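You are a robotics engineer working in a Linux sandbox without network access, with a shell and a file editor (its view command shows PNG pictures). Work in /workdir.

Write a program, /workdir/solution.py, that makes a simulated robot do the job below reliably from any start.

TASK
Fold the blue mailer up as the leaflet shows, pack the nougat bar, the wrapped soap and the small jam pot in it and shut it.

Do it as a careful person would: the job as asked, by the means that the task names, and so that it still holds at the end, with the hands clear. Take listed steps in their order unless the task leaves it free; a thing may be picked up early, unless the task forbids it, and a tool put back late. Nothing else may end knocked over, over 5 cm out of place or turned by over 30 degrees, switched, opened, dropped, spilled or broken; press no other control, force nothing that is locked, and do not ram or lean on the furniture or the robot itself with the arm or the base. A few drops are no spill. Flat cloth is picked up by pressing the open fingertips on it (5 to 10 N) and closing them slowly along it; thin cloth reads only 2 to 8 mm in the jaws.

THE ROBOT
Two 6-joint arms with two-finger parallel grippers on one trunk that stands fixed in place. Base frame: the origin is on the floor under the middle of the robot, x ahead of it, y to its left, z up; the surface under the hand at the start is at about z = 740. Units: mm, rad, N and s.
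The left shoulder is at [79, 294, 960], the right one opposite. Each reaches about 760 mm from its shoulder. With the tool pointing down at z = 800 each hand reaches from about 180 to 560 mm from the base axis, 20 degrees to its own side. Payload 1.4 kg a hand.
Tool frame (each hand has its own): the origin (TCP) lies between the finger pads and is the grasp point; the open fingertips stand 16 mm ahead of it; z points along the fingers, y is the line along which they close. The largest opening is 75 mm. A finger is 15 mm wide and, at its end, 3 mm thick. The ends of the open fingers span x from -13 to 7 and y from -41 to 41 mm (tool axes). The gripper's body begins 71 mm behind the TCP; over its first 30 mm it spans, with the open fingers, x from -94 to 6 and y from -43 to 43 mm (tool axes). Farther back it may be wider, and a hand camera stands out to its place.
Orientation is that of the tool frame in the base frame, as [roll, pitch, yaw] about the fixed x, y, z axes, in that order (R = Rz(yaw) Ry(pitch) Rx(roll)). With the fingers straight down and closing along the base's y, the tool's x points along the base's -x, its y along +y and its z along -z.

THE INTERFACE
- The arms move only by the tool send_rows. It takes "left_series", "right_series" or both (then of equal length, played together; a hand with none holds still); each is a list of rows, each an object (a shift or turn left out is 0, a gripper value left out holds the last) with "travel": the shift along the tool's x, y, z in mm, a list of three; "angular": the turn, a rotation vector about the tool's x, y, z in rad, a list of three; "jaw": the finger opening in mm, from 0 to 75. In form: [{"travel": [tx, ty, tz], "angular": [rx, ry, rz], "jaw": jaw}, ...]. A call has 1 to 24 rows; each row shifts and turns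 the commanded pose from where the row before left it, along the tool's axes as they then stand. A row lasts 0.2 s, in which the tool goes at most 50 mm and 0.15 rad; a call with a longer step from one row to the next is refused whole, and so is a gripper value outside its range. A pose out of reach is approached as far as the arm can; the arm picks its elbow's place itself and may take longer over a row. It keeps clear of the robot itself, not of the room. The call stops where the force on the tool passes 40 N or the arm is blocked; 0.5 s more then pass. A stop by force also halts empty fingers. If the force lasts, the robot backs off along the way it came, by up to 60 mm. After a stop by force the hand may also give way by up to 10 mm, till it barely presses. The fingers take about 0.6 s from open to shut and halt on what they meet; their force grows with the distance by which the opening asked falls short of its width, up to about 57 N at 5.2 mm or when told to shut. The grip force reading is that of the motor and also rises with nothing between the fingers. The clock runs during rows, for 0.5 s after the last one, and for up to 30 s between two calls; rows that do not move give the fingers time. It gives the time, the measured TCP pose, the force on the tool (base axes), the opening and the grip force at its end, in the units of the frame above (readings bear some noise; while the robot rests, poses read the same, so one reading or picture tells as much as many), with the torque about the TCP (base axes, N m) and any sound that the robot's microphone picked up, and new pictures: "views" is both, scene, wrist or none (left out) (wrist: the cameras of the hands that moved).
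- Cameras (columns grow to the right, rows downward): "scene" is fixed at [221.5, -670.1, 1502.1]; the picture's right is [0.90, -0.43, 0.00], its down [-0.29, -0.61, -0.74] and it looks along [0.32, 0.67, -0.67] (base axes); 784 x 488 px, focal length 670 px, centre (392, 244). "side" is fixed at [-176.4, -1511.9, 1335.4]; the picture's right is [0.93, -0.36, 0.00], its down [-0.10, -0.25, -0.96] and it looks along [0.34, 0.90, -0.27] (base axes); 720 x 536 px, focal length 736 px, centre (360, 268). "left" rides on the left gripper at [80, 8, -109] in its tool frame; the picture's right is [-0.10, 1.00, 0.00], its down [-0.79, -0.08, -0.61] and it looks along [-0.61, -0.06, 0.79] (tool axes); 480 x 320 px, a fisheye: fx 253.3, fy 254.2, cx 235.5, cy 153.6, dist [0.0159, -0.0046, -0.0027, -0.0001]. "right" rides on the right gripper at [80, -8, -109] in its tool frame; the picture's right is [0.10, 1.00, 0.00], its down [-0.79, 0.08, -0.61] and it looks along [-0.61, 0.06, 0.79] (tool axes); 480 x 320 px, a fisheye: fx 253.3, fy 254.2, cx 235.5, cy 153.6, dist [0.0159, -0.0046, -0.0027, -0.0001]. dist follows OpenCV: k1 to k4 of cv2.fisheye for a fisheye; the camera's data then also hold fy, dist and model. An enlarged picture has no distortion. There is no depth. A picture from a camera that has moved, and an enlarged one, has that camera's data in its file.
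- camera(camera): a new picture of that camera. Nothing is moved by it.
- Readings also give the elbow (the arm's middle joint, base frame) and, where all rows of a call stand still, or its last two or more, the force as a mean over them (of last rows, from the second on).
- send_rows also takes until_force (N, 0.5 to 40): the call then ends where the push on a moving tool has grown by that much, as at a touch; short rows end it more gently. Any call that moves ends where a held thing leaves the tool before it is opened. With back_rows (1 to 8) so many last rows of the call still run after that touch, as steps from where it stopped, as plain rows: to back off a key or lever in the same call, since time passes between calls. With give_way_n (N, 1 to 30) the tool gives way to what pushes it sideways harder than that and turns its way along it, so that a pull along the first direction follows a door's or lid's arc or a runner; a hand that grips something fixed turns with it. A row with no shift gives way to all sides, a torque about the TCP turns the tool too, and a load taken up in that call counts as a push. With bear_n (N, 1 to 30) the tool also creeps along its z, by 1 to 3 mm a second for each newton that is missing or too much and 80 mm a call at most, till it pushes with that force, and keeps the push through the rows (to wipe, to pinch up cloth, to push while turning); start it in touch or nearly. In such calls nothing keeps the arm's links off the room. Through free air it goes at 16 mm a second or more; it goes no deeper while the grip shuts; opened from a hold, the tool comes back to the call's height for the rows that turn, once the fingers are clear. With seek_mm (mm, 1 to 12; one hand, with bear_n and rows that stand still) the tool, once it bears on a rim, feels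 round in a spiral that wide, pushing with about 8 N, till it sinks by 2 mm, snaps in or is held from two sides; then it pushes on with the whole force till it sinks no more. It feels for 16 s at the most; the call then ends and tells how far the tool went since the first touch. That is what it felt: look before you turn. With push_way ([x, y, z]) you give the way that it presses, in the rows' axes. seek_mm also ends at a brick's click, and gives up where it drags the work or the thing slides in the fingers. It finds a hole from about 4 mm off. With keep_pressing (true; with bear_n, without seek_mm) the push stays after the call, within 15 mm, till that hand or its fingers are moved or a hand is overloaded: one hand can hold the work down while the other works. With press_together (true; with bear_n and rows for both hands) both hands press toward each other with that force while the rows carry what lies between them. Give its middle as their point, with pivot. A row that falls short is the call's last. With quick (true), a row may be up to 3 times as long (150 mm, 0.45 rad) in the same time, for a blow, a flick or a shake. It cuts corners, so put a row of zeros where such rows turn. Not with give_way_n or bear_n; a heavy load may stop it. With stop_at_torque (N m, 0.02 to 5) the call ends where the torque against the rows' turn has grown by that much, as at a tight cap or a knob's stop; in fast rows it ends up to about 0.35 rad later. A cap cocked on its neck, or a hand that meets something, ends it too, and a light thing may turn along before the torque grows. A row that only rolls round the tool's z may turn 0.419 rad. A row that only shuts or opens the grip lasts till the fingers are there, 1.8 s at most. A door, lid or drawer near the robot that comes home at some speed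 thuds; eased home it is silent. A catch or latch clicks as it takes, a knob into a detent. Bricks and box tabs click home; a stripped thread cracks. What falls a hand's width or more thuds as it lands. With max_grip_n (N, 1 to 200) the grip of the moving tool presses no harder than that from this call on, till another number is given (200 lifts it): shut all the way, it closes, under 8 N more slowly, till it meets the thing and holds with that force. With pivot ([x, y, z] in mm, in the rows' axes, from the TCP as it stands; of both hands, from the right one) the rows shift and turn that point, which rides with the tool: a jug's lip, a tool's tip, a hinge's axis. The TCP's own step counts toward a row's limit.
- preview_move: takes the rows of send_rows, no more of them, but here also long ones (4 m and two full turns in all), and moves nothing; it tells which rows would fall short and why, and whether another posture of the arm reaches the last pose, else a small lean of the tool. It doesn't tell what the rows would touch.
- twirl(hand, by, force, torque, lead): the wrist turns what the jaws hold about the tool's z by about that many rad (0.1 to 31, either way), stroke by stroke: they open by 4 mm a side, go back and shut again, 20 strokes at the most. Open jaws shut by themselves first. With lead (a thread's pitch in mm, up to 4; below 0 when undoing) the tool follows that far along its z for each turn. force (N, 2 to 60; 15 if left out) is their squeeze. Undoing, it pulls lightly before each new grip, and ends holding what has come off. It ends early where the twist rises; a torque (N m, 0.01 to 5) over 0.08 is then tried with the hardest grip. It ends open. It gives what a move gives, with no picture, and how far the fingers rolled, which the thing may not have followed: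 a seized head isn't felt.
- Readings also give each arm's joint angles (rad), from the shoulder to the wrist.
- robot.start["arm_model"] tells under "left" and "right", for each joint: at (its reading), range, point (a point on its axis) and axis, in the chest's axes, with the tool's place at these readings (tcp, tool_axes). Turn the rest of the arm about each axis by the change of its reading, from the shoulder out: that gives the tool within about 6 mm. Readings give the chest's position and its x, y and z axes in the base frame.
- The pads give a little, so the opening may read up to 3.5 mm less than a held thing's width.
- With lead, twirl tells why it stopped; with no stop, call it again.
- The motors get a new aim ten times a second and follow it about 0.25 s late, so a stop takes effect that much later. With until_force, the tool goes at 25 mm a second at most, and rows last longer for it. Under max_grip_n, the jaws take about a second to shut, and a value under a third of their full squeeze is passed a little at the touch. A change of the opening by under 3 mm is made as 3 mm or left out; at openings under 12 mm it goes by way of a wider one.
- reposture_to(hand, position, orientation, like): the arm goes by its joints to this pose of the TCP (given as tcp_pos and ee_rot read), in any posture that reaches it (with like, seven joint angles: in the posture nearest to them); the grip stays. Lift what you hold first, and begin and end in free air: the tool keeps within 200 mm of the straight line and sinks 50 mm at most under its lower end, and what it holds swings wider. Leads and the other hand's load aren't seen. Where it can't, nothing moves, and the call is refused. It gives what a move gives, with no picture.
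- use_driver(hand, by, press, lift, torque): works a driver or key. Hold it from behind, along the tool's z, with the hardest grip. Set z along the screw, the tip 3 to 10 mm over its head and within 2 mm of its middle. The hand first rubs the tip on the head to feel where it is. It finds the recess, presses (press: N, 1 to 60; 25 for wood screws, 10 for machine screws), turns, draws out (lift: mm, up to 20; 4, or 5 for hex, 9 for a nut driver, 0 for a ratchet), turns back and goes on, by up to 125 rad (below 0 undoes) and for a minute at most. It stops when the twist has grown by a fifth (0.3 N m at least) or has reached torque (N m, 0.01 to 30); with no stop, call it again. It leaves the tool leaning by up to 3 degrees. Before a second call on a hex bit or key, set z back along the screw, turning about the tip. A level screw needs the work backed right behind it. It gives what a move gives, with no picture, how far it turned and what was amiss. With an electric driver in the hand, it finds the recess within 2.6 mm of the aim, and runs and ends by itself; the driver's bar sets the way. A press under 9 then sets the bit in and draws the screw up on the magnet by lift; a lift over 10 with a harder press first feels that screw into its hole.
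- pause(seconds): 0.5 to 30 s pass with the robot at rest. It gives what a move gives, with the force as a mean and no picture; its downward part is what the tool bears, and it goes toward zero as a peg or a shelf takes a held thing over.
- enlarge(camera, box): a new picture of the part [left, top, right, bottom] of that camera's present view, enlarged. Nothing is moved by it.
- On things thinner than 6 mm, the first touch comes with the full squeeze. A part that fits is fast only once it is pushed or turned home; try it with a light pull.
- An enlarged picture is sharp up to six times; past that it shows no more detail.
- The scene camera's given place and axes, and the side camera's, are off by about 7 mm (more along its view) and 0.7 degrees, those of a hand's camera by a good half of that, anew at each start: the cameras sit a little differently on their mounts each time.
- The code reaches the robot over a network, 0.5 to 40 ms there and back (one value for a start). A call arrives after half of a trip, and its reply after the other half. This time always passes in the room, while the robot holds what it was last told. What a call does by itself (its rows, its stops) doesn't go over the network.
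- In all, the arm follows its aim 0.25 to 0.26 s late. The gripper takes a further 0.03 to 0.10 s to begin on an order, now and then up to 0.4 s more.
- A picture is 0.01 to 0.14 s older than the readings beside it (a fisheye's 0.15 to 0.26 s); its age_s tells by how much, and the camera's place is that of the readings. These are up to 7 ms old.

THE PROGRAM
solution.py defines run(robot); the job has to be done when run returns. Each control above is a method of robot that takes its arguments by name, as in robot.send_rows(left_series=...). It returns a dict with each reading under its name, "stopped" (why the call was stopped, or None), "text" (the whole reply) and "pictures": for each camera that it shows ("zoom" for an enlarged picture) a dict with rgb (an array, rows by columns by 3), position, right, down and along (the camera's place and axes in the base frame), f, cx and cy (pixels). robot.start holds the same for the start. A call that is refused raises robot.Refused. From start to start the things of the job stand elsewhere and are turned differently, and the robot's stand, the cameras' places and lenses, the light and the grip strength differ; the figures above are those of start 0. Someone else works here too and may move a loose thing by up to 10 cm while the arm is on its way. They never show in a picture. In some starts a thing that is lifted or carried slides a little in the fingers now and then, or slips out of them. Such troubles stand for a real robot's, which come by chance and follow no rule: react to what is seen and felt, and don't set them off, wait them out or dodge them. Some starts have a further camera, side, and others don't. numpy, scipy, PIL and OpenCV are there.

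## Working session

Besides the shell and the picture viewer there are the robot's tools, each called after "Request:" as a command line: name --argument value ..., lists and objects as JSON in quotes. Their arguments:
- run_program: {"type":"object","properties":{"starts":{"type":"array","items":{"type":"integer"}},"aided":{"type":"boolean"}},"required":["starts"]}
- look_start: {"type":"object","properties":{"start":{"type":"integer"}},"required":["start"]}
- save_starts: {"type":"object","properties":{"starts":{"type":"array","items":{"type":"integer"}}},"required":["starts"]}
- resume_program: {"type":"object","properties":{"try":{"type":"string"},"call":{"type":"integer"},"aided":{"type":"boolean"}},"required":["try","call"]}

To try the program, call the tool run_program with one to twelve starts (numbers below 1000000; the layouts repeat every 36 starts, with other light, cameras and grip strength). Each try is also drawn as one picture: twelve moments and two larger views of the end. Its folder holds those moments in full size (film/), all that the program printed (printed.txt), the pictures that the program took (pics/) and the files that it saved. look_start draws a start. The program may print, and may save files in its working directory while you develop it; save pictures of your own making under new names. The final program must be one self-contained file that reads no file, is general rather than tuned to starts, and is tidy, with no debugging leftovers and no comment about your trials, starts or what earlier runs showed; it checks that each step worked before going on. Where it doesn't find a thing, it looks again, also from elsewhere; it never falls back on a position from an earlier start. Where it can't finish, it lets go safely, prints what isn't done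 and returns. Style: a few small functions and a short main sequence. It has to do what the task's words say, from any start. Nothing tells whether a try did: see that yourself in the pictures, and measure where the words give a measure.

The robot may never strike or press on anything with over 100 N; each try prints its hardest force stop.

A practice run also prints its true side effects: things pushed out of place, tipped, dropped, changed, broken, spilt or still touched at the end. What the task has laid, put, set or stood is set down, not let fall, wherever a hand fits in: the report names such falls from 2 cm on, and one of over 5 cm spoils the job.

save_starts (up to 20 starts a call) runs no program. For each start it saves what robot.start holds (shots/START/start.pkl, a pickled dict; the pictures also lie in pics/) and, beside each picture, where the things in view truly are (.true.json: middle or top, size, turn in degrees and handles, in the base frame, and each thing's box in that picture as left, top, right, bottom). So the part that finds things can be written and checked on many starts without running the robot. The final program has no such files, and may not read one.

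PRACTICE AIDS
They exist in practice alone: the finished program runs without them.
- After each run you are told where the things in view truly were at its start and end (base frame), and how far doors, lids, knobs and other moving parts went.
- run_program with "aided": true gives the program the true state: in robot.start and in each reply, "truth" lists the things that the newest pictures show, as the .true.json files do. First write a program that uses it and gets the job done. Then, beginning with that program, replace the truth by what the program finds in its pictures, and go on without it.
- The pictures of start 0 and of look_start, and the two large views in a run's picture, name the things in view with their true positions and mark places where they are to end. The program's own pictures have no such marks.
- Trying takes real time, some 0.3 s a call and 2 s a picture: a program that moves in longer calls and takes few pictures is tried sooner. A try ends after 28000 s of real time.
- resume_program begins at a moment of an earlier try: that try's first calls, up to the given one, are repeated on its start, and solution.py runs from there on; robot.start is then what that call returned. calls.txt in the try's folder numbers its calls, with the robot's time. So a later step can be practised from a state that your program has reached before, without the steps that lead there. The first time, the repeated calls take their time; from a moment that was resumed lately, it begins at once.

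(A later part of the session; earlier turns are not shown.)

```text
truly, parts that move: blue mailer front wall turns from 90 (shut) to 0 (open) degrees: -0 at the start, -0 to 138 on the way, 89.1 at the end; blue mailer right front ear turns from 90 (shut) to 0 (open) degrees: -0 at the start, -2.6 to 172 on the way, 89.5 at the end; blue mailer right outer wall turns from 90 (shut) to 0 (open) degrees: -0 at the start, -1.1 to 90.4 on the way, 89.6 at the end; blue mailer left front ear turns from 90 (shut) to 0 (open) degrees: -0 at the start, -2.5 to 166.4 on the way, 89.5 at the end; blue mailer right wall top turns from 90 (shut) to 0 (open) degrees: 0 at the start, 0 to 99 on the way, 80.6 at the end; blue mailer right inner wall turns from 90 (shut) to 0 (open) degrees: 0 at the start, 0 to 109.8 on the way, 98.7 at the end; blue mailer left outer wall turns from 90 (shut) to 0 (open) degrees: -0 at the start, -4.2 to 90.4 on the way, 89.6 at the end; blue mailer back wall turns from 90 (shut) to 0 (open) degrees: -0 at the start, -1.5 to 92.4 on the way, 91.2 at the end
The mailer is folded, packed and shut.

start 374: the program ran to its end; ended at 507 s after 305 calls; force stops 0; side effects: none; picture: runs/111_start374/film.png
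truly, at the start (base frame, mm): blue mailer middle [340.0, -13.0, 741.0], turned -85.0 degrees; nougat bar middle [656.0, 179.0, 748.0], turned 156.0 degrees; blue mailer inside top [344.0, -12.0, 743.0], turned -85.0 degrees; wrapped soap middle [426.0, 208.0, 750.0], turned -96.0 degrees; small jam pot middle [552.0, 200.0, 755.0], turned -74.0 degrees; blue mailer front wall middle [253.0, -20.0, 741.0], turned to 0.0 degrees (shut 90.0, open 0.0); blue mailer left inner wall middle [324.0, 178.0, 741.0], turned to 0.0 degrees (shut 90.0, open 0.0); blue mailer left wall top middle [327.0, 145.0, 741.0], turned to 0.0 degrees (shut 90.0, open 0.0); blue mailer right front ear middle [264.0, -134.0, 741.0], turned to -0.0 degrees (shut 90.0, open 0.0); blue mailer left outer wall middle [330.0, 111.0, 741.0], turned to -0.0 degrees (shut 90.0, open 0.0); blue mailer right outer wall middle [350.0, -136.0, 741.0], turned to -0.0 degrees (shut 90.0, open 0.0); blue mailer left front ear middle [245.0, 95.0, 741.0], turned to -0.0 degrees (shut 90.0, open 0.0); blue mailer right wall top middle [352.0, -170.0, 741.0], turned to 0.0 degrees (shut 90.0, open 0.0); blue mailer left back ear middle [416.0, 109.0, 741.0], turned to 0.0 degrees (shut 90.0, open 0.0); blue mailer back wall middle [427.0, -6.0, 741.0], turned to -0.0 degrees (shut 90.0, open 0.0); blue mailer right inner wall middle [355.0, -203.0, 741.0], turned to 0.0 degrees (shut 90.0, open 0.0)
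truly, at the end (base frame, mm): blue mailer middle [392.0, -85.0, 741.0], turned -89.0 degrees; nougat bar middle [397.0, -84.0, 751.0], turned -179.0 degrees; blue mailer inside top [396.0, -85.0, 743.0], turned -89.0 degrees; wrapped soap middle [398.0, -39.0, 753.0], turned -2.0 degrees; small jam pot middle [388.0, -133.0, 758.0], turned -63.0 degrees; blue mailer right wall top middle [394.0, -175.0, 803.0], turned to 81.0 degrees (shut 90.0, open 0.0); blue mailer right front ear middle [362.0, -176.0, 771.0], turned to 89.5 degrees (shut 90.0, open 0.0); blue mailer right outer wall middle [394.0, -178.0, 772.0], turned to 89.6 degrees (shut 90.0, open 0.0); blue mailer right inner wall middle [394.0, -171.0, 774.0], turned to 98.2 degrees (shut 90.0, open 0.0); blue mailer right lid wing middle [394.0, -165.0, 778.0], turned to 93.9 degrees (shut 90.0, open 0.0); blue mailer right back ear middle [425.0, -175.0, 770.0], turned to 89.5 degrees (shut 90.0, open 0.0); blue mailer lid middle [393.0, -85.0, 800.0], turned to 91.2 degrees (shut 90.0, open 0.0); blue mailer front wall middle [335.0, -86.0, 772.0], turned to 89.1 degrees (shut 90.0, open 0.0); blue mailer tuck flap middle [338.0, -86.0, 771.0], turned to 88.4 degrees (shut 90.0, open 0.0); blue mailer back wall middle [448.0, -84.0, 772.0], turned to 91.3 degrees (shut 90.0, open 0.0); blue mailer left wall top middle [391.0, 5.0, 803.0], turned to 80.7 degrees (shut 90.0, open 0.0)
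truly, parts that move: blue mailer front wall turns from 90 (shut) to 0 (open) degrees: 0 at the start, 0 to 138.2 on the way, 89.1 at the end; blue mailer left inner wall turns from 90 (shut) to 0 (open) degrees: 0 at the start, -0.6 to 121.2 on the way, 98.5 at the end; blue mailer left wall top turns from 90 (shut) to 0 (open) degrees: 0 at the start, -1.2 to 81.1 on the way, 80.7 at the end; blue mailer right front ear turns from 90 (shut) to 0 (open) degrees: -0 at the start, -2.7 to 172 on the way, 89.5 at the end; blue mailer left outer wall turns from 90 (shut) to 0 (open) degrees: -0 at the start, -5.7 to 90.4 on the way, 89.6 at the end; blue mailer right outer wall turns from 90 (shut) to 0 (open) degrees: -0 at the start, -1.2 to 90.4 on the way, 89.6 at the end; blue mailer left front ear turns from 90 (shut) to 0 (open) degrees: -0 at the start, -2.6 to 164.5 on the way, 89.5 at the end; blue mailer right wall top turns from 90 (shut) to 0 (open) degrees: 0 at the start, 0 to 95.1 on the way, 81 at the end
The mailer is folded, packed and shut.

start 375: the program ran to its end; ended at 574 s after 343 calls; force stops 0; side effects: none; picture: runs/111_start375/film.png
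truly, at the start (base frame, mm): blue mailer middle [395.0, -182.0, 741.0], turned -105.0 degrees; nougat bar middle [430.0, 151.0, 748.0], turned -146.0 degrees; blue mailer inside top [399.0, -183.0, 743.0], turned -105.0 degrees; wrapped soap middle [596.0, 156.0, 750.0], turned 19.0 degrees; small jam pot middle [519.0, 116.0, 755.0], turned -74.0 degrees; blue mailer front wall middle [312.0, -159.0, 741.0], turned to 0.0 degrees (shut 90.0, open 0.0); blue mailer right front ear middle [282.0, -270.0, 741.0], turned to -0.0 degrees (shut 90.0, open 0.0); blue mailer left front ear middle [343.0, -48.0, 741.0], turned to -0.0 degrees (shut 90.0, open 0.0); blue mailer right outer wall middle [363.0, -301.0, 741.0], turned to -0.0 degrees (shut 90.0, open 0.0); blue mailer left outer wall middle [428.0, -62.0, 741.0], turned to -0.0 degrees (shut 90.0, open 0.0); blue mailer right wall top middle [354.0, -334.0, 741.0], turned to 0.0 degrees (shut 90.0, open 0.0); blue mailer left wall top middle [437.0, -29.0, 741.0], turned to 0.0 degrees (shut 90.0, open 0.0); blue mailer back wall middle [479.0, -204.0, 741.0], turned to -0.0 degrees (shut 90.0, open 0.0); blue mailer right inner wall middle [345.0, -366.0, 741.0], turned to 0.0 degrees (shut 90.0, open 0.0); blue mailer left inner wall middle [445.0, 3.0, 741.0], turned to 0.0 degrees (shut 90.0, open 0.0); blue mailer right back ear middle [448.0, -315.0, 741.0], turned to 0.0 degrees (shut 90.0, open 0.0)
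truly, at the end (base frame, mm): blue mailer middle [386.0, -95.0, 741.0], turned -90.0 degrees; nougat bar middle [388.0, -98.0, 751.0], turned 179.0 degrees; blue mailer inside top [390.0, -95.0, 743.0], turned -90.0 degrees; wrapped soap middle [388.0, -54.0, 753.0], turned 0.0 degrees; small jam pot middle [380.0, -138.0, 758.0], turned -53.0 degrees; blue mailer right wall top middle [386.0, -185.0, 803.0], turned to 82.8 degrees (shut 90.0, open 0.0); blue mailer right front ear middle [354.0, -185.0, 771.0], turned to 89.5 degrees (shut 90.0, open 0.0); blue mailer right outer wall middle [386.0, -189.0, 772.0], turned to 89.6 degrees (shut 90.0, open 0.0); blue mailer right inner wall middle [386.0, -181.0, 773.0], turned to 96.4 degrees (shut 90.0, open 0.0); blue mailer right lid wing middle [387.0, -176.0, 778.0], turned to 93.8 degrees (shut 90.0, open 0.0); blue mailer right back ear middle [417.0, -185.0, 770.0], turned to 89.5 degrees (shut 90.0, open 0.0); blue mailer lid middle [386.0, -95.0, 800.0], turned to 91.2 degrees (shut 90.0, open 0.0); blue mailer front wall middle [329.0, -95.0, 772.0], turned to 89.1 degrees (shut 90.0, open 0.0); blue mailer tuck flap middle [332.0, -95.0, 771.0], turned to 88.4 degrees (shut 90.0, open 0.0); blue mailer back wall middle [442.0, -95.0, 772.0], turned to 91.2 degrees (shut 90.0, open 0.0); blue mailer left wall top middle [386.0, -5.0, 803.0], turned to 79.1 degrees (shut 90.0, open 0.0)
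truly, parts that move: blue mailer front wall turns from 90 (shut) to 0 (open) degrees: 0 at the start, 0 to 137.4 on the way, 89.1 at the end; blue mailer right front ear turns from 90 (shut) to 0 (open) degrees: -0 at the start, -2 to 172 on the way, 89.5 at the end; blue mailer left front ear turns from 90 (shut) to 0 (open) degrees: -0 at the start, -2 to 167 on the way, 89.5 at the end; blue mailer right outer wall turns from 90 (shut) to 0 (open) degrees: -0 at the start, -1.1 to 90.4 on the way, 89.6 at the end; blue mailer left outer wall turns from 90 (shut) to 0 (open) degrees: -0 at the start, -4.4 to 90.5 on the way, 89.6 at the end; blue mailer right wall top turns from 90 (shut) to 0 (open) degrees: 0 at the start, 0 to 99 on the way, 82.8 at the end; blue mailer left wall top turns from 90 (shut) to 0 (open) degrees: 0 at the start, -1.1 to 79.6 on the way, 79.1 at the end; blue mailer back wall turns from 90 (shut) to 0 (open) degrees: -0 at the start, -1.3 to 92.4 on the way, 91.2 at the end
The mailer is folded, packed and shut.

start 376: the program ran to its end; ended at 549 s after 336 calls; force stops 0; side effects: none; picture: runs/111_start376/film.png
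truly, at the start (base frame, mm): blue mailer middle [425.0, -99.0, 741.0], turned -119.0 degrees; nougat bar middle [448.0, 190.0, 748.0], turned 6.0 degrees; blue mailer inside top [428.0, -101.0, 743.0], turned -119.0 degrees; wrapped soap middle [566.0, 181.0, 750.0], turned -170.0 degrees; small jam pot middle [300.0, 142.0, 755.0], turned -18.0 degrees; blue mailer left front ear middle [406.0, 43.0, 741.0], turned to -0.0 degrees (shut 90.0, open 0.0); blue mailer front wall middle [349.0, -57.0, 741.0], turned to 0.0 degrees (shut 90.0, open 0.0); blue mailer right front ear middle [294.0, -158.0, 741.0], turned to -0.0 degrees (shut 90.0, open 0.0); blue mailer right outer wall middle [364.0, -208.0, 741.0], turned to -0.0 degrees (shut 90.0, open 0.0); blue mailer left wall top middle [501.0, 39.0, 741.0], turned to 0.0 degrees (shut 90.0, open 0.0); blue mailer left outer wall middle [485.0, 9.0, 741.0], turned to -0.0 degrees (shut 90.0, open 0.0); blue mailer left inner wall middle [518.0, 68.0, 741.0], turned to 0.0 degrees (shut 90.0, open 0.0); blue mailer right wall top middle [348.0, -237.0, 741.0], turned to 0.0 degrees (shut 90.0, open 0.0); blue mailer right inner wall middle [332.0, -266.0, 741.0], turned to 0.0 degrees (shut 90.0, open 0.0); blue mailer back wall middle [501.0, -141.0, 741.0], turned to -0.0 degrees (shut 90.0, open 0.0); blue mailer right back ear middle [444.0, -241.0, 741.0], turned to 0.0 degrees (shut 90.0, open 0.0)
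truly, at the end (base frame, mm): blue mailer middle [393.0, -88.0, 741.0], turned -91.0 degrees; nougat bar middle [397.0, -90.0, 751.0], turned -2.0 degrees; blue mailer inside top [397.0, -89.0, 743.0], turned -91.0 degrees; wrapped soap middle [399.0, -46.0, 753.0], turned 178.0 degrees; small jam pot middle [383.0, -139.0, 758.0], turned 43.0 degrees; blue mailer right wall top middle [391.0, -179.0, 803.0], turned to 80.6 degrees (shut 90.0, open 0.0); blue mailer right front ear middle [359.0, -178.0, 771.0], turned to 89.5 degrees (shut 90.0, open 0.0); blue mailer right outer wall middle [391.0, -182.0, 772.0], turned to 89.6 degrees (shut 90.0, open 0.0); blue mailer right inner wall middle [391.0, -175.0, 774.0], turned to 98.6 degrees (shut 90.0, open 0.0); blue mailer right lid wing middle [392.0, -170.0, 778.0], turned to 91.9 degrees (shut 90.0, open 0.0); blue mailer right back ear middle [422.0, -179.0, 770.0], turned to 89.5 degrees (shut 90.0, open 0.0); blue mailer lid middle [393.0, -88.0, 800.0], turned to 91.2 degrees (shut 90.0, open 0.0); blue mailer front wall middle [336.0, -87.0, 772.0], turned to 89.1 degrees (shut 90.0, open 0.0); blue mailer tuck flap middle [339.0, -87.0, 771.0], turned to 88.4 degrees (shut 90.0, open 0.0); blue mailer back wall middle [449.0, -90.0, 772.0], turned to 91.2 degrees (shut 90.0, open 0.0); blue mailer left wall top middle [395.0, 2.0, 803.0], turned to 80.1 degrees (shut 90.0, open 0.0)
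truly, parts that move: blue mailer left front ear turns from 90 (shut) to 0 (open) degrees: -0 at the start, -2.9 to 167.5 on the way, 89.5 at the end; blue mailer front wall turns from 90 (shut) to 0 (open) degrees: 0 at the start, 0 to 138.4 on the way, 89.1 at the end; blue mailer right front ear turns from 90 (shut) to 0 (open) degrees: -0 at the start, -2.9 to 172 on the way, 89.5 at the end; blue mailer right outer wall turns from 90 (shut) to 0 (open) degrees: -0 at the start, -1.3 to 90.4 on the way, 89.6 at the end; blue mailer left wall top turns from 90 (shut) to 0 (open) degrees: 0 at the start, -0.5 to 80.7 on the way, 80.1 at the end; blue mailer left outer wall turns from 90 (shut) to 0 (open) degrees: -0 at the start, -4.1 to 90.4 on the way, 89.6 at the end; blue mailer left inner wall turns from 90 (shut) to 0 (open) degrees: 0 at the start, -0.1 to 120 on the way, 99.1 at the end; blue mailer right wall top turns from 90 (shut) to 0 (open) degrees: 0 at the start, 0 to 99.2 on the way, 80.6 at the end
The mailer is folded, packed and shut.

start 377: the program ran to its end; ended at 572 s after 345 calls; force stops 0; side effects: none; picture: runs/111_start377/film.png
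truly, at the start (base frame, mm): blue mailer middle [449.0, -270.0, 741.0], turned -117.0 degrees; nougat bar middle [525.0, 37.0, 748.0], turned 130.0 degrees; blue mailer inside top [452.0, -271.0, 743.0], turned -117.0 degrees; wrapped soap middle [680.0, -16.0, 750.0], turned 54.0 degrees; small jam pot middle [420.0, 53.0, 755.0], turned 148.0 degrees; blue mailer right front ear middle [320.0, -333.0, 741.0], turned to -0.0 degrees (shut 90.0, open 0.0); blue mailer front wall middle [371.0, -230.0, 741.0], turned to 0.0 degrees (shut 90.0, open 0.0); blue mailer right outer wall middle [392.0, -380.0, 741.0], turned to -0.0 degrees (shut 90.0, open 0.0); blue mailer right wall top middle [376.0, -410.0, 741.0], turned to 0.0 degrees (shut 90.0, open 0.0); blue mailer left front ear middle [425.0, -128.0, 741.0], turned to -0.0 degrees (shut 90.0, open 0.0); blue mailer right inner wall middle [361.0, -440.0, 741.0], turned to 0.0 degrees (shut 90.0, open 0.0); blue mailer left outer wall middle [505.0, -159.0, 741.0], turned to -0.0 degrees (shut 90.0, open 0.0); blue mailer right back ear middle [472.0, -411.0, 741.0], turned to 0.0 degrees (shut 90.0, open 0.0); blue mailer back wall middle [526.0, -309.0, 741.0], turned to -0.0 degrees (shut 90.0, open 0.0); blue mailer left wall top middle [521.0, -129.0, 741.0], turned to 0.0 degrees (shut 90.0, open 0.0); blue mailer left back ear middle [577.0, -206.0, 741.0], turned to 0.0 degrees (shut 90.0, open 0.0)
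truly, at the end (base frame, mm): blue mailer middle [391.0, -89.0, 741.0], turned -89.0 degrees; nougat bar middle [396.0, -89.0, 751.0], turned -179.0 degrees; blue mailer inside top [395.0, -89.0, 743.0], turned -89.0 degrees; wrapped soap middle [391.0, -45.0, 753.0], turned 1.0 degrees; small jam pot middle [386.0, -135.0, 758.0], turned -177.0 degrees; blue mailer right wall top middle [393.0, -179.0, 803.0], turned to 81.3 degrees (shut 90.0, open 0.0); blue mailer right front ear middle [361.0, -179.0, 771.0], turned to 89.5 degrees (shut 90.0, open 0.0); blue mailer right outer wall middle [393.0, -182.0, 772.0], turned to 89.6 degrees (shut 90.0, open 0.0); blue mailer right inner wall middle [393.0, -175.0, 774.0], turned to 97.9 degrees (shut 90.0, open 0.0); blue mailer right lid wing middle [394.0, -170.0, 778.0], turned to 91.8 degrees (shut 90.0, open 0.0); blue mailer right back ear middle [424.0, -178.0, 770.0], turned to 89.5 degrees (shut 90.0, open 0.0); blue mailer lid middle [392.0, -89.0, 800.0], turned to 91.2 degrees (shut 90.0, open 0.0); blue mailer front wall middle [334.0, -90.0, 772.0], turned to 89.1 degrees (shut 90.0, open 0.0); blue mailer tuck flap middle [337.0, -90.0, 771.0], turned to 88.4 degrees (shut 90.0, open 0.0); blue mailer back wall middle [447.0, -87.0, 772.0], turned to 91.2 degrees (shut 90.0, open 0.0); blue mailer left lid wing middle [390.0, -12.0, 778.0], turned to 103.3 degrees (shut 90.0, open 0.0)
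truly, parts that move: blue mailer right front ear turns from 90 (shut) to 0 (open) degrees: -0 at the start, -2.9 to 172 on the way, 89.5 at the end; blue mailer front wall turns from 90 (shut) to 0 (open) degrees: 0 at the start, 0 to 138.4 on the way, 89.1 at the end; blue mailer right outer wall turns from 90 (shut) to 0 (open) degrees: -0 at the start, -1.4 to 90.4 on the way, 89.6 at the end; blue mailer right wall top turns from 90 (shut) to 0 (open) degrees: 0 at the start, 0 to 99.1 on the way, 81.3 at the end; blue mailer left front ear turns from 90 (shut) to 0 (open) degrees: -0 at the start, -2.8 to 168.5 on the way, 89.5 at the end; blue mailer right inner wall turns from 90 (shut) to 0 (open) degrees: 0 at the start, 0 to 107.9 on the way, 97.9 at the end; blue mailer left outer wall turns from 90 (shut) to 0 (open) degrees: -0 at the start, -4.4 to 90.5 on the way, 89.6 at the end; blue mailer right back ear turns from 90 (shut) to 0 (open) degrees: 0 at the start, -1.3 to 172 on the way, 89.5 at the end
The mailer is folded, packed and shut.

start 378: the program ran to its end; ended at 555 s after 340 calls; force stops 0; side effects: none; picture: runs/111_start378/film.png
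truly, at the start (base frame, mm): blue mailer middle [336.0, -187.0, 741.0], turned -70.0 degrees; nougat bar middle [547.0, 151.0, 748.0], turned 19.0 degrees; blue mailer inside top [340.0, -186.0, 743.0], turned -70.0 degrees; wrapped soap middle [360.0, 107.0, 750.0], turned 169.0 degrees; small jam pot middle [275.0, 160.0, 755.0], turned -59.0 degrees; blue mailer back wall middle [418.0, -157.0, 741.0], turned to -0.0 degrees (shut 90.0, open 0.0); blue mailer front wall middle [255.0, -217.0, 741.0], turned to 0.0 degrees (shut 90.0, open 0.0); blue mailer right outer wall middle [379.0, -303.0, 741.0], turned to -0.0 degrees (shut 90.0, open 0.0); blue mailer right back ear middle [456.0, -265.0, 741.0], turned to 0.0 degrees (shut 90.0, open 0.0); blue mailer left outer wall middle [293.0, -71.0, 741.0], turned to -0.0 degrees (shut 90.0, open 0.0); blue mailer right front ear middle [295.0, -324.0, 741.0], turned to -0.0 degrees (shut 90.0, open 0.0); blue mailer right wall top middle [391.0, -335.0, 741.0], turned to 0.0 degrees (shut 90.0, open 0.0); blue mailer left back ear middle [377.0, -50.0, 741.0], turned to 0.0 degrees (shut 90.0, open 0.0); blue mailer left front ear middle [216.0, -109.0, 741.0], turned to -0.0 degrees (shut 90.0, open 0.0); blue mailer left wall top middle [282.0, -39.0, 741.0], turned to 0.0 degrees (shut 90.0, open 0.0); blue mailer lid middle [498.0, -128.0, 741.0], turned to -0.0 degrees (shut 90.0, open 0.0)
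truly, at the end (base frame, mm): blue mailer middle [405.0, -89.0, 741.0], turned -92.0 degrees; nougat bar middle [406.0, -88.0, 751.0], turned -2.0 degrees; blue mailer inside top [409.0, -89.0, 743.0], turned -92.0 degrees; wrapped soap middle [410.0, -43.0, 753.0], turned 177.0 degrees; small jam pot middle [395.0, -137.0, 758.0], turned 0.0 degrees; blue mailer right wall top middle [403.0, -179.0, 803.0], turned to 81.3 degrees (shut 90.0, open 0.0); blue mailer right front ear middle [371.0, -178.0, 771.0], turned to 89.5 degrees (shut 90.0, open 0.0); blue mailer right outer wall middle [402.0, -182.0, 772.0], turned to 89.6 degrees (shut 90.0, open 0.0); blue mailer right inner wall middle [403.0, -175.0, 774.0], turned to 98.0 degrees (shut 90.0, open 0.0); blue mailer right lid wing middle [403.0, -170.0, 778.0], turned to 92.2 degrees (shut 90.0, open 0.0); blue mailer right back ear middle [433.0, -180.0, 770.0], turned to 89.5 degrees (shut 90.0, open 0.0); blue mailer lid middle [405.0, -89.0, 800.0], turned to 91.2 degrees (shut 90.0, open 0.0); blue mailer front wall middle [348.0, -87.0, 772.0], turned to 89.1 degrees (shut 90.0, open 0.0); blue mailer tuck flap middle [351.0, -87.0, 771.0], turned to 88.4 degrees (shut 90.0, open 0.0); blue mailer back wall middle [461.0, -90.0, 772.0], turned to 91.3 degrees (shut 90.0, open 0.0); blue mailer left wall top middle [408.0, 1.0, 803.0], turned to 80.3 degrees (shut 90.0, open 0.0)
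truly, parts that move: blue mailer back wall turns from 90 (shut) to 0 (open) degrees: -0 at the start, -1 to 92.4 on the way, 91.3 at the end; blue mailer front wall turns from 90 (shut) to 0 (open) degrees: 0 at the start, 0 to 138.5 on the way, 89.1 at the end; blue mailer right outer wall turns from 90 (shut) to 0 (open) degrees: -0 at the start, -1.2 to 90.4 on the way, 89.6 at the end; blue mailer right back ear turns from 90 (shut) to 0 (open) degrees: 0 at the start, -1.3 to 172 on the way, 89.5 at the end; blue mailer left outer wall turns from 90 (shut) to 0 (open) degrees: -0 at the start, -3.8 to 90.4 on the way, 89.6 at the end; blue mailer right front ear turns from 90 (shut) to 0 (open) degrees: -0 at the start, -3 to 172 on the way, 89.5 at the end; blue mailer right wall top turns from 90 (shut) to 0 (open) degrees: 0 at the start, 0 to 99.1 on the way, 81.3 at the end; blue mailer left back ear turns from 90 (shut) to 0 (open) degrees: 0 at the start, -1.3 to 172 on the way, 89.5 at the end
The mailer is folded, packed and shut.

start 379: the program ran to its end; ended at 534 s after 323 calls; force stops 0; side effects: none; picture: runs/111_start379/film.png
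truly, at the start (base frame, mm): blue mailer middle [381.0, -303.0, 741.0], turned -71.0 degrees; nougat bar middle [452.0, -13.0, 748.0], turned -91.0 degrees; blue mailer inside top [385.0, -301.0, 743.0], turned -71.0 degrees; wrapped soap middle [354.0, 19.0, 750.0], turned -147.0 degrees; small jam pot middle [553.0, 20.0, 755.0], turned 0.0 degrees; blue mailer front wall middle [299.0, -331.0, 741.0], turned to 0.0 degrees (shut 90.0, open 0.0); blue mailer left front ear middle [262.0, -222.0, 741.0], turned to -0.0 degrees (shut 90.0, open 0.0); blue mailer left outer wall middle [340.0, -186.0, 741.0], turned to -0.0 degrees (shut 90.0, open 0.0); blue mailer left wall top middle [329.0, -154.0, 741.0], turned to 0.0 degrees (shut 90.0, open 0.0); blue mailer right front ear middle [338.0, -439.0, 741.0], turned to -0.0 degrees (shut 90.0, open 0.0); blue mailer left inner wall middle [318.0, -122.0, 741.0], turned to 0.0 degrees (shut 90.0, open 0.0); blue mailer back wall middle [463.0, -274.0, 741.0], turned to -0.0 degrees (shut 90.0, open 0.0); blue mailer right outer wall middle [422.0, -420.0, 741.0], turned to -0.0 degrees (shut 90.0, open 0.0); blue mailer left back ear middle [424.0, -166.0, 741.0], turned to 0.0 degrees (shut 90.0, open 0.0); blue mailer right wall top middle [433.0, -452.0, 741.0], turned to 0.0 degrees (shut 90.0, open 0.0); blue mailer right back ear middle [500.0, -383.0, 741.0], turned to 0.0 degrees (shut 90.0, open 0.0)
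truly, at the end (base frame, mm): blue mailer middle [396.0, -86.0, 741.0], turned -90.0 degrees; nougat bar middle [398.0, -85.0, 751.0], turned -1.0 degrees; blue mailer inside top [400.0, -86.0, 743.0], turned -90.0 degrees; wrapped soap middle [400.0, -40.0, 753.0], turned 178.0 degrees; small jam pot middle [393.0, -129.0, 758.0], turned 29.0 degrees; blue mailer right wall top middle [396.0, -176.0, 803.0], turned to 81.3 degrees (shut 90.0, open 0.0); blue mailer right front ear middle [364.0, -176.0, 771.0], turned to 89.5 degrees (shut 90.0, open 0.0); blue mailer right outer wall middle [396.0, -179.0, 772.0], turned to 89.6 degrees (shut 90.0, open 0.0); blue mailer right inner wall middle [396.0, -172.0, 774.0], turned to 98.0 degrees (shut 90.0, open 0.0); blue mailer right lid wing middle [396.0, -167.0, 778.0], turned to 91.7 degrees (shut 90.0, open 0.0); blue mailer right back ear middle [427.0, -176.0, 770.0], turned to 89.5 degrees (shut 90.0, open 0.0); blue mailer lid middle [397.0, -86.0, 800.0], turned to 91.2 degrees (shut 90.0, open 0.0); blue mailer front wall middle [339.0, -85.0, 772.0], turned to 89.1 degrees (shut 90.0, open 0.0); blue mailer tuck flap middle [342.0, -85.0, 771.0], turned to 88.4 degrees (shut 90.0, open 0.0); blue mailer back wall middle [452.0, -86.0, 772.0], turned to 91.3 degrees (shut 90.0, open 0.0); blue mailer left wall top middle [397.0, 4.0, 803.0], turned to 79.6 degrees (shut 90.0, open 0.0)
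truly, parts that move: blue mailer front wall turns from 90 (shut) to 0 (open) degrees: 0 at the start, 0 to 138.2 on the way, 89.1 at the end; blue mailer left front ear turns from 90 (shut) to 0 (open) degrees: -0 at the start, -2.7 to 165.5 on the way, 89.5 at the end; blue mailer left outer wall turns from 90 (shut) to 0 (open) degrees: -0 at the start, -4.7 to 90.4 on the way, 89.6 at the end; blue mailer left wall top turns from 90 (shut) to 0 (open) degrees: 0 at the start, -0.3 to 79.9 on the way, 79.6 at the end; blue mailer right front ear turns from 90 (shut) to 0 (open) degrees: -0 at the start, -2.7 to 172 on the way, 89.5 at the end; blue mailer left inner wall turns from 90 (shut) to 0 (open) degrees: 0 at the start, 0 to 119.7 on the way, 99.6 at the end; blue mailer back wall turns from 90 (shut) to 0 (open) degrees: -0 at the start, -3.6 to 91.3 on the way, 91.3 at the end; blue mailer right outer wall turns from 90 (shut) to 0 (open) degrees: -0 at the start, -1.3 to 90.4 on the way, 89.6 at the end
The mailer is folded, packed and shut.

start 380: the program ran to its end; ended at 545 s after 329 calls; force stops 0; side effects: none; picture: runs/111_start380/film.png
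truly, at the start (base frame, mm): blue mailer middle [453.0, -168.0, 741.0], turned -74.0 degrees; nougat bar middle [361.0, 110.0, 748.0], turned 152.0 degrees; blue mailer inside top [457.0, -167.0, 743.0], turned -74.0 degrees; wrapped soap middle [556.0, 84.0, 750.0], turned -143.0 degrees; small jam pot middle [401.0, 185.0, 755.0], turned -101.0 degrees; blue mailer left front ear middle [339.0, -81.0, 741.0], turned to -0.0 degrees (shut 90.0, open 0.0); blue mailer front wall middle [369.0, -192.0, 741.0], turned to 0.0 degrees (shut 90.0, open 0.0); blue mailer left outer wall middle [419.0, -49.0, 741.0], turned to -0.0 degrees (shut 90.0, open 0.0); blue mailer left wall top middle [410.0, -16.0, 741.0], turned to 0.0 degrees (shut 90.0, open 0.0); blue mailer left inner wall middle [401.0, 16.0, 741.0], turned to 0.0 degrees (shut 90.0, open 0.0); blue mailer right front ear middle [401.0, -302.0, 741.0], turned to -0.0 degrees (shut 90.0, open 0.0); blue mailer left back ear middle [504.0, -35.0, 741.0], turned to 0.0 degrees (shut 90.0, open 0.0); blue mailer back wall middle [537.0, -145.0, 741.0], turned to -0.0 degrees (shut 90.0, open 0.0); blue mailer right outer wall middle [486.0, -288.0, 741.0], turned to -0.0 degrees (shut 90.0, open 0.0); blue mailer right wall top middle [495.0, -320.0, 741.0], turned to 0.0 degrees (shut 90.0, open 0.0); blue mailer right back ear middle [566.0, -256.0, 741.0], turned to 0.0 degrees (shut 90.0, open 0.0)
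truly, at the end (base frame, mm): blue mailer middle [400.0, -85.0, 741.0], turned -90.0 degrees; nougat bar middle [403.0, -85.0, 751.0], turned -180.0 degrees; blue mailer inside top [404.0, -85.0, 743.0], turned -90.0 degrees; wrapped soap middle [400.0, -44.0, 753.0], turned 180.0 degrees; small jam pot middle [393.0, -129.0, 758.0], turned -84.0 degrees; blue mailer right wall top middle [400.0, -175.0, 803.0], turned to 83.6 degrees (shut 90.0, open 0.0); blue mailer right front ear middle [368.0, -175.0, 771.0], turned to 89.5 degrees (shut 90.0, open 0.0); blue mailer right outer wall middle [400.0, -178.0, 772.0], turned to 89.6 degrees (shut 90.0, open 0.0); blue mailer right inner wall middle [400.0, -171.0, 773.0], turned to 95.7 degrees (shut 90.0, open 0.0); blue mailer right lid wing middle [400.0, -166.0, 778.0], turned to 91.8 degrees (shut 90.0, open 0.0); blue mailer right back ear middle [431.0, -175.0, 770.0], turned to 89.5 degrees (shut 90.0, open 0.0); blue mailer front wall middle [343.0, -85.0, 772.0], turned to 89.1 degrees (shut 90.0, open 0.0); blue mailer lid middle [400.0, -85.0, 800.0], turned to 91.2 degrees (shut 90.0, open 0.0); blue mailer tuck flap middle [346.0, -85.0, 771.0], turned to 88.4 degrees (shut 90.0, open 0.0); blue mailer back wall middle [456.0, -85.0, 772.0], turned to 91.2 degrees (shut 90.0, open 0.0); blue mailer left wall top middle [400.0, 5.0, 803.0], turned to 80.7 degrees (shut 90.0, open 0.0)
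truly, parts that move: blue mailer left front ear turns from 90 (shut) to 0 (open) degrees: -0 at the start, -2.1 to 164.4 on the way, 89.5 at the end; blue mailer front wall turns from 90 (shut) to 0 (open) degrees: 0 at the start, 0 to 137.6 on the way, 89.1 at the end; blue mailer left outer wall turns from 90 (shut) to 0 (open) degrees: -0 at the start, -4.2 to 90.4 on the way, 89.6 at the end; blue mailer left wall top turns from 90 (shut) to 0 (open) degrees: 0 at the start, -0.2 to 80.9 on the way, 80.7 at the end; blue mailer left inner wall turns from 90 (shut) to 0 (open) degrees: 0 at the start, 0 to 118.9 on the way, 98.5 at the end; blue mailer right front ear turns from 90 (shut) to 0 (open) degrees: -0 at the start, -2.2 to 172 on the way, 89.5 at the end; blue mailer left back ear turns from 90 (shut) to 0 (open) degrees: 0 at the start, -1.4 to 172 on the way, 89.5 at the end; blue mailer back wall turns from 90 (shut) to 0 (open) degrees: -0 at the start, -2.2 to 92.4 on the way, 91.2 at the end
The mailer is folded, packed and shut.

start 381: the program ran to its end; ended at 555 s after 332 calls; force stops 0; side effects: none; picture: runs/111_start381/film.png
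truly, at the start (base frame, mm): blue mailer middle [482.0, -168.0, 741.0], turned -59.0 degrees; nougat bar middle [624.0, 104.0, 748.0], turned 9.0 degrees; blue mailer inside top [485.0, -166.0, 743.0], turned -59.0 degrees; wrapped soap middle [482.0, 64.0, 750.0], turned -88.0 degrees; small jam pot middle [396.0, 137.0, 755.0], turned -25.0 degrees; blue mailer left inner wall middle [382.0, -5.0, 741.0], turned to 0.0 degrees (shut 90.0, open 0.0); blue mailer left wall top middle [400.0, -33.0, 741.0], turned to 0.0 degrees (shut 90.0, open 0.0); blue mailer left front ear middle [349.0, -114.0, 741.0], turned to -0.0 degrees (shut 90.0, open 0.0); blue mailer left outer wall middle [417.0, -62.0, 741.0], turned to -0.0 degrees (shut 90.0, open 0.0); blue mailer left back ear middle [495.0, -25.0, 741.0], turned to 0.0 degrees (shut 90.0, open 0.0); blue mailer front wall middle [408.0, -213.0, 741.0], turned to 0.0 degrees (shut 90.0, open 0.0); blue mailer left lid wing middle [575.0, 12.0, 741.0], turned to 0.0 degrees (shut 90.0, open 0.0); blue mailer back wall middle [556.0, -122.0, 741.0], turned to -0.0 degrees (shut 90.0, open 0.0); blue mailer right front ear middle [469.0, -311.0, 741.0], turned to -0.0 degrees (shut 90.0, open 0.0); blue mailer lid middle [629.0, -78.0, 741.0], turned to -0.0 degrees (shut 90.0, open 0.0); blue mailer right outer wall middle [547.0, -274.0, 741.0], turned to -0.0 degrees (shut 90.0, open 0.0)
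truly, at the end (base frame, mm): blue mailer middle [411.0, -85.0, 741.0], turned -91.0 degrees; nougat bar middle [419.0, -87.0, 751.0], turned -4.0 degrees; blue mailer inside top [415.0, -85.0, 743.0], turned -91.0 degrees; wrapped soap middle [425.0, -43.0, 753.0], turned -7.0 degrees; small jam pot middle [406.0, -135.0, 758.0], turned -6.0 degrees; blue mailer right wall top middle [409.0, -175.0, 803.0], turned to 81.4 degrees (shut 90.0, open 0.0); blue mailer right front ear middle [377.0, -174.0, 771.0], turned to 89.5 degrees (shut 90.0, open 0.0); blue mailer right outer wall middle [409.0, -178.0, 772.0], turned to 89.6 degrees (shut 90.0, open 0.0); blue mailer right inner wall middle [409.0, -171.0, 774.0], turned to 97.8 degrees (shut 90.0, open 0.0); blue mailer right lid wing middle [410.0, -166.0, 778.0], turned to 92.6 degrees (shut 90.0, open 0.0); blue mailer right back ear middle [440.0, -175.0, 770.0], turned to 89.5 degrees (shut 90.0, open 0.0); blue mailer lid middle [411.0, -85.0, 800.0], turned to 91.2 degrees (shut 90.0, open 0.0); blue mailer front wall middle [354.0, -84.0, 772.0], turned to 89.1 degrees (shut 90.0, open 0.0); blue mailer tuck flap middle [357.0, -84.0, 771.0], turned to 88.4 degrees (shut 90.0, open 0.0); blue mailer back wall middle [466.0, -86.0, 772.0], turned to 91.3 degrees (shut 90.0, open 0.0); blue mailer left wall top middle [412.0, 6.0, 803.0], turned to 81.3 degrees (shut 90.0, open 0.0)
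truly, parts that move: blue mailer left inner wall turns from 90 (shut) to 0 (open) degrees: 0 at the start, 0 to 119.5 on the way, 98 at the end; blue mailer left wall top turns from 90 (shut) to 0 (open) degrees: 0 at the start, -0.1 to 81.4 on the way, 81.3 at the end; blue mailer left front ear turns from 90 (shut) to 0 (open) degrees: -0 at the start, -1.8 to 166.7 on the way, 89.5 at the end; blue mailer left outer wall turns from 90 (shut) to 0 (open) degrees: -0 at the start, -3.2 to 90.4 on the way, 89.6 at the end; blue mailer left back ear turns from 90 (shut) to 0 (open) degrees: 0 at the start, -3 to 171.9 on the way, 89.5 at the end; blue mailer front wall turns from 90 (shut) to 0 (open) degrees: 0 at the start, 0 to 137.1 on the way, 89.1 at the end; blue mailer left lid wing turns from 90 (shut) to 0 (open) degrees: 0 at the start, 0 to 172 on the way, 103.3 at the end; blue mailer back wall turns from 90 (shut) to 0 (open) degrees: -0 at the start, -2.7 to 92.4 on the way, 91.3 at the end
The mailer is folded, packed and shut.

start 382: the program ran to its end; ended at 523 s after 316 calls; force stops 0; side effects: none; picture: runs/111_start382/film.png
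truly, at the start (base frame, mm): blue mailer middle [390.0, -164.0, 741.0], turned -57.0 degrees; nougat bar middle [546.0, 125.0, 748.0], turned 122.0 degrees; blue mailer inside top [393.0, -162.0, 743.0], turned -57.0 degrees; wrapped soap middle [418.0, 125.0, 750.0], turned 22.0 degrees; small jam pot middle [300.0, 171.0, 755.0], turned -115.0 degrees; blue mailer left front ear middle [256.0, -113.0, 741.0], turned to -0.0 degrees (shut 90.0, open 0.0); blue mailer left outer wall middle [323.0, -60.0, 741.0], turned to -0.0 degrees (shut 90.0, open 0.0); blue mailer front wall middle [317.0, -211.0, 741.0], turned to 0.0 degrees (shut 90.0, open 0.0); blue mailer left wall top middle [305.0, -31.0, 741.0], turned to 0.0 degrees (shut 90.0, open 0.0); blue mailer left inner wall middle [287.0, -3.0, 741.0], turned to 0.0 degrees (shut 90.0, open 0.0); blue mailer left back ear middle [400.0, -21.0, 741.0], turned to 0.0 degrees (shut 90.0, open 0.0); blue mailer back wall middle [463.0, -117.0, 741.0], turned to -0.0 degrees (shut 90.0, open 0.0); blue mailer right front ear middle [379.0, -307.0, 741.0], turned to -0.0 degrees (shut 90.0, open 0.0); blue mailer right outer wall middle [457.0, -269.0, 741.0], turned to -0.0 degrees (shut 90.0, open 0.0); blue mailer left lid wing middle [479.0, 17.0, 741.0], turned to 0.0 degrees (shut 90.0, open 0.0); blue mailer right back ear middle [524.0, -215.0, 741.0], turned to 0.0 degrees (shut 90.0, open 0.0)
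truly, at the end (base frame, mm): blue mailer middle [395.0, -94.0, 741.0], turned -90.0 degrees; nougat bar middle [398.0, -93.0, 751.0], turned 179.0 degrees; blue mailer inside top [399.0, -94.0, 743.0], turned -90.0 degrees; wrapped soap middle [399.0, -49.0, 753.0], turned -3.0 degrees; small jam pot middle [390.0, -142.0, 758.0], turned -57.0 degrees; blue mailer right wall top middle [396.0, -184.0, 803.0], turned to 81.1 degrees (shut 90.0, open 0.0); blue mailer right front ear middle [364.0, -184.0, 771.0], turned to 89.5 degrees (shut 90.0, open 0.0); blue mailer right outer wall middle [396.0, -188.0, 772.0], turned to 89.6 degrees (shut 90.0, open 0.0); blue mailer right inner wall middle [396.0, -180.0, 774.0], turned to 98.1 degrees (shut 90.0, open 0.0); blue mailer right lid wing middle [396.0, -175.0, 778.0], turned to 92.7 degrees (shut 90.0, open 0.0); blue mailer right back ear middle [427.0, -184.0, 770.0], turned to 89.5 degrees (shut 90.0, open 0.0); blue mailer lid middle [396.0, -94.0, 800.0], turned to 91.2 degrees (shut 90.0, open 0.0); blue mailer front wall middle [339.0, -94.0, 772.0], turned to 89.1 degrees (shut 90.0, open 0.0); blue mailer tuck flap middle [342.0, -94.0, 771.0], turned to 88.4 degrees (shut 90.0, open 0.0); blue mailer back wall middle [451.0, -94.0, 772.0], turned to 91.2 degrees (shut 90.0, open 0.0); blue mailer left lid wing middle [396.0, -17.0, 778.0], turned to 103.3 degrees (shut 90.0, open 0.0)
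truly, parts that move: blue mailer left front ear turns from 90 (shut) to 0 (open) degrees: -0 at the start, -3.3 to 165.6 on the way, 89.5 at the end; blue mailer left outer wall turns from 90 (shut) to 0 (open) degrees: -0 at the start, -4.8 to 90.4 on the way, 89.6 at the end; blue mailer front wall turns from 90 (shut) to 0 (open) degrees: 0 at the start, 0 to 138.8 on the way, 89.1 at the end; blue mailer left wall top turns from 90 (shut) to 0 (open) degrees: 0 at the start, -0.6 to 80.4 on the way, 80.3 at the end; blue mailer left inner wall turns from 90 (shut) to 0 (open) degrees: 0 at the start, -0.2 to 121.3 on the way, 98.9 at the end; blue mailer left back ear turns from 90 (shut) to 0 (open) degrees: 0 at the start, -0.4 to 169.8 on the way, 89.5 at the end; blue mailer back wall turns from 90 (shut) to 0 (open) degrees: -0 at the start, -1.5 to 92.4 on the way, 91.2 at the end; blue mailer right front ear turns from 90 (shut) to 0 (open) degrees: -0 at the start, -3.3 to 172 on the way, 89.5 at the end
The mailer is folded, packed and shut.
```

```bash
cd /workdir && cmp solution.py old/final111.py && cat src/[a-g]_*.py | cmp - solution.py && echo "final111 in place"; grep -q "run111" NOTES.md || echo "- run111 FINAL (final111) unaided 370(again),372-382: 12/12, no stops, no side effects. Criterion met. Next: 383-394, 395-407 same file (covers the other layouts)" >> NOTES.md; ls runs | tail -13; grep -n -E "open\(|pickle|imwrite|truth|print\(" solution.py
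```

```text
final111 in place
110_start370
111_start370
111_start372
111_start373
111_start374
111_start375
111_start376
111_start377
111_start378
111_start379
111_start380
111_start381
111_start382
1173:def footprint(good):
1195:        top = footprint(good) @ rot(Z, yaw).T
1521:        print('The mailer is folded, packed and shut.')
1523:        print(f'Stopped: {trouble}. Not done:', ', '.join(name for _, name in steps))
```

View /workdir/runs/111_start381/film.png

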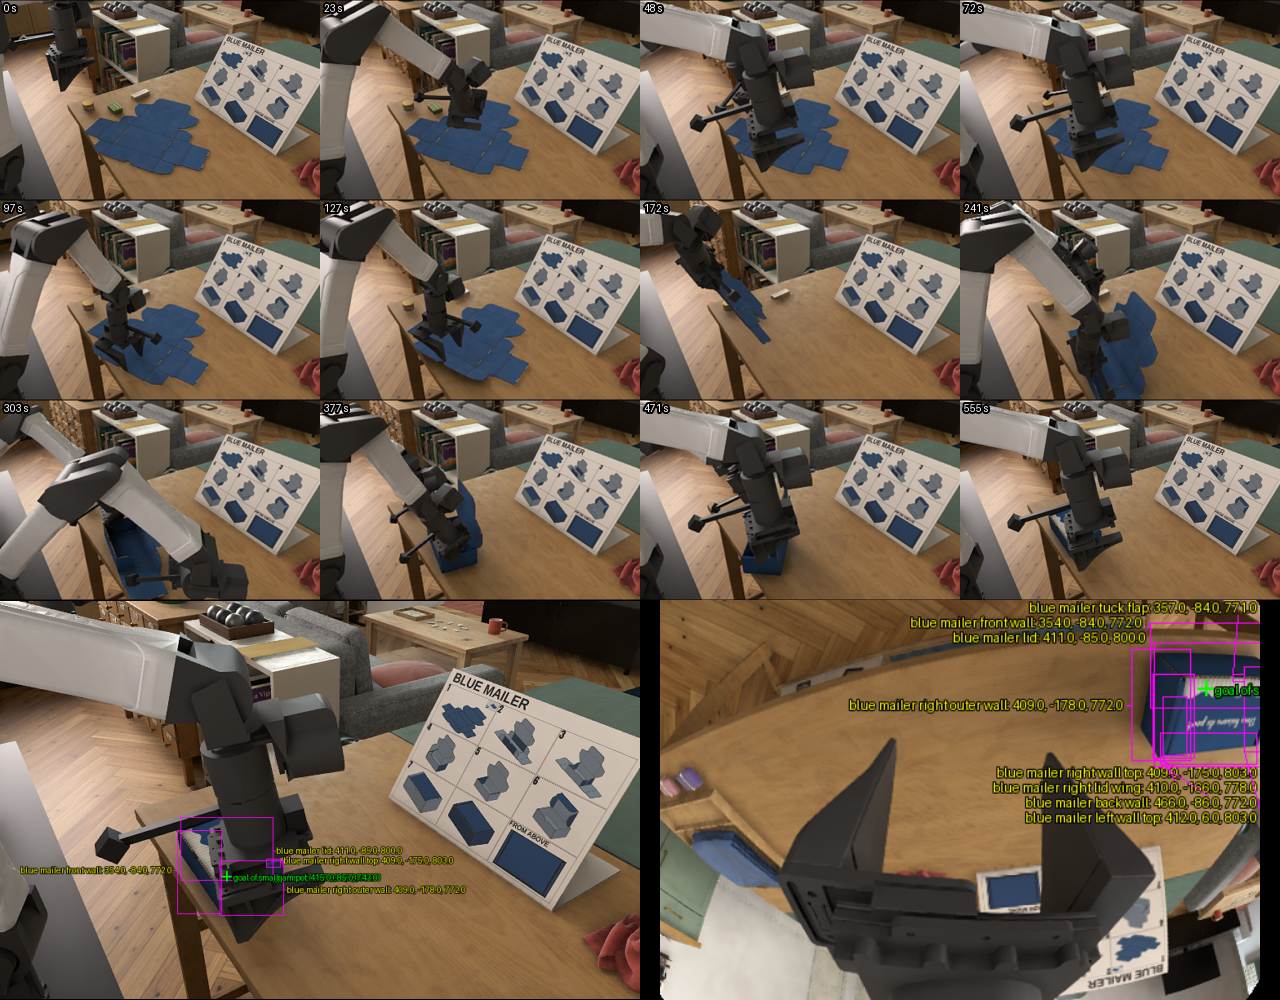

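```bash
cd /workdir; cmp solution.py old/final111.py && echo same; wc -l solution.py; grep -nE "open\(|pickle|truth|imwrite|\.save\(|start [0-9]|trial" solution.py | head; python -c "import ast;ast.parse(open('/workdir/solution.py').read());print('ok')"
```

```text
same
1524 solution.py
ok
```

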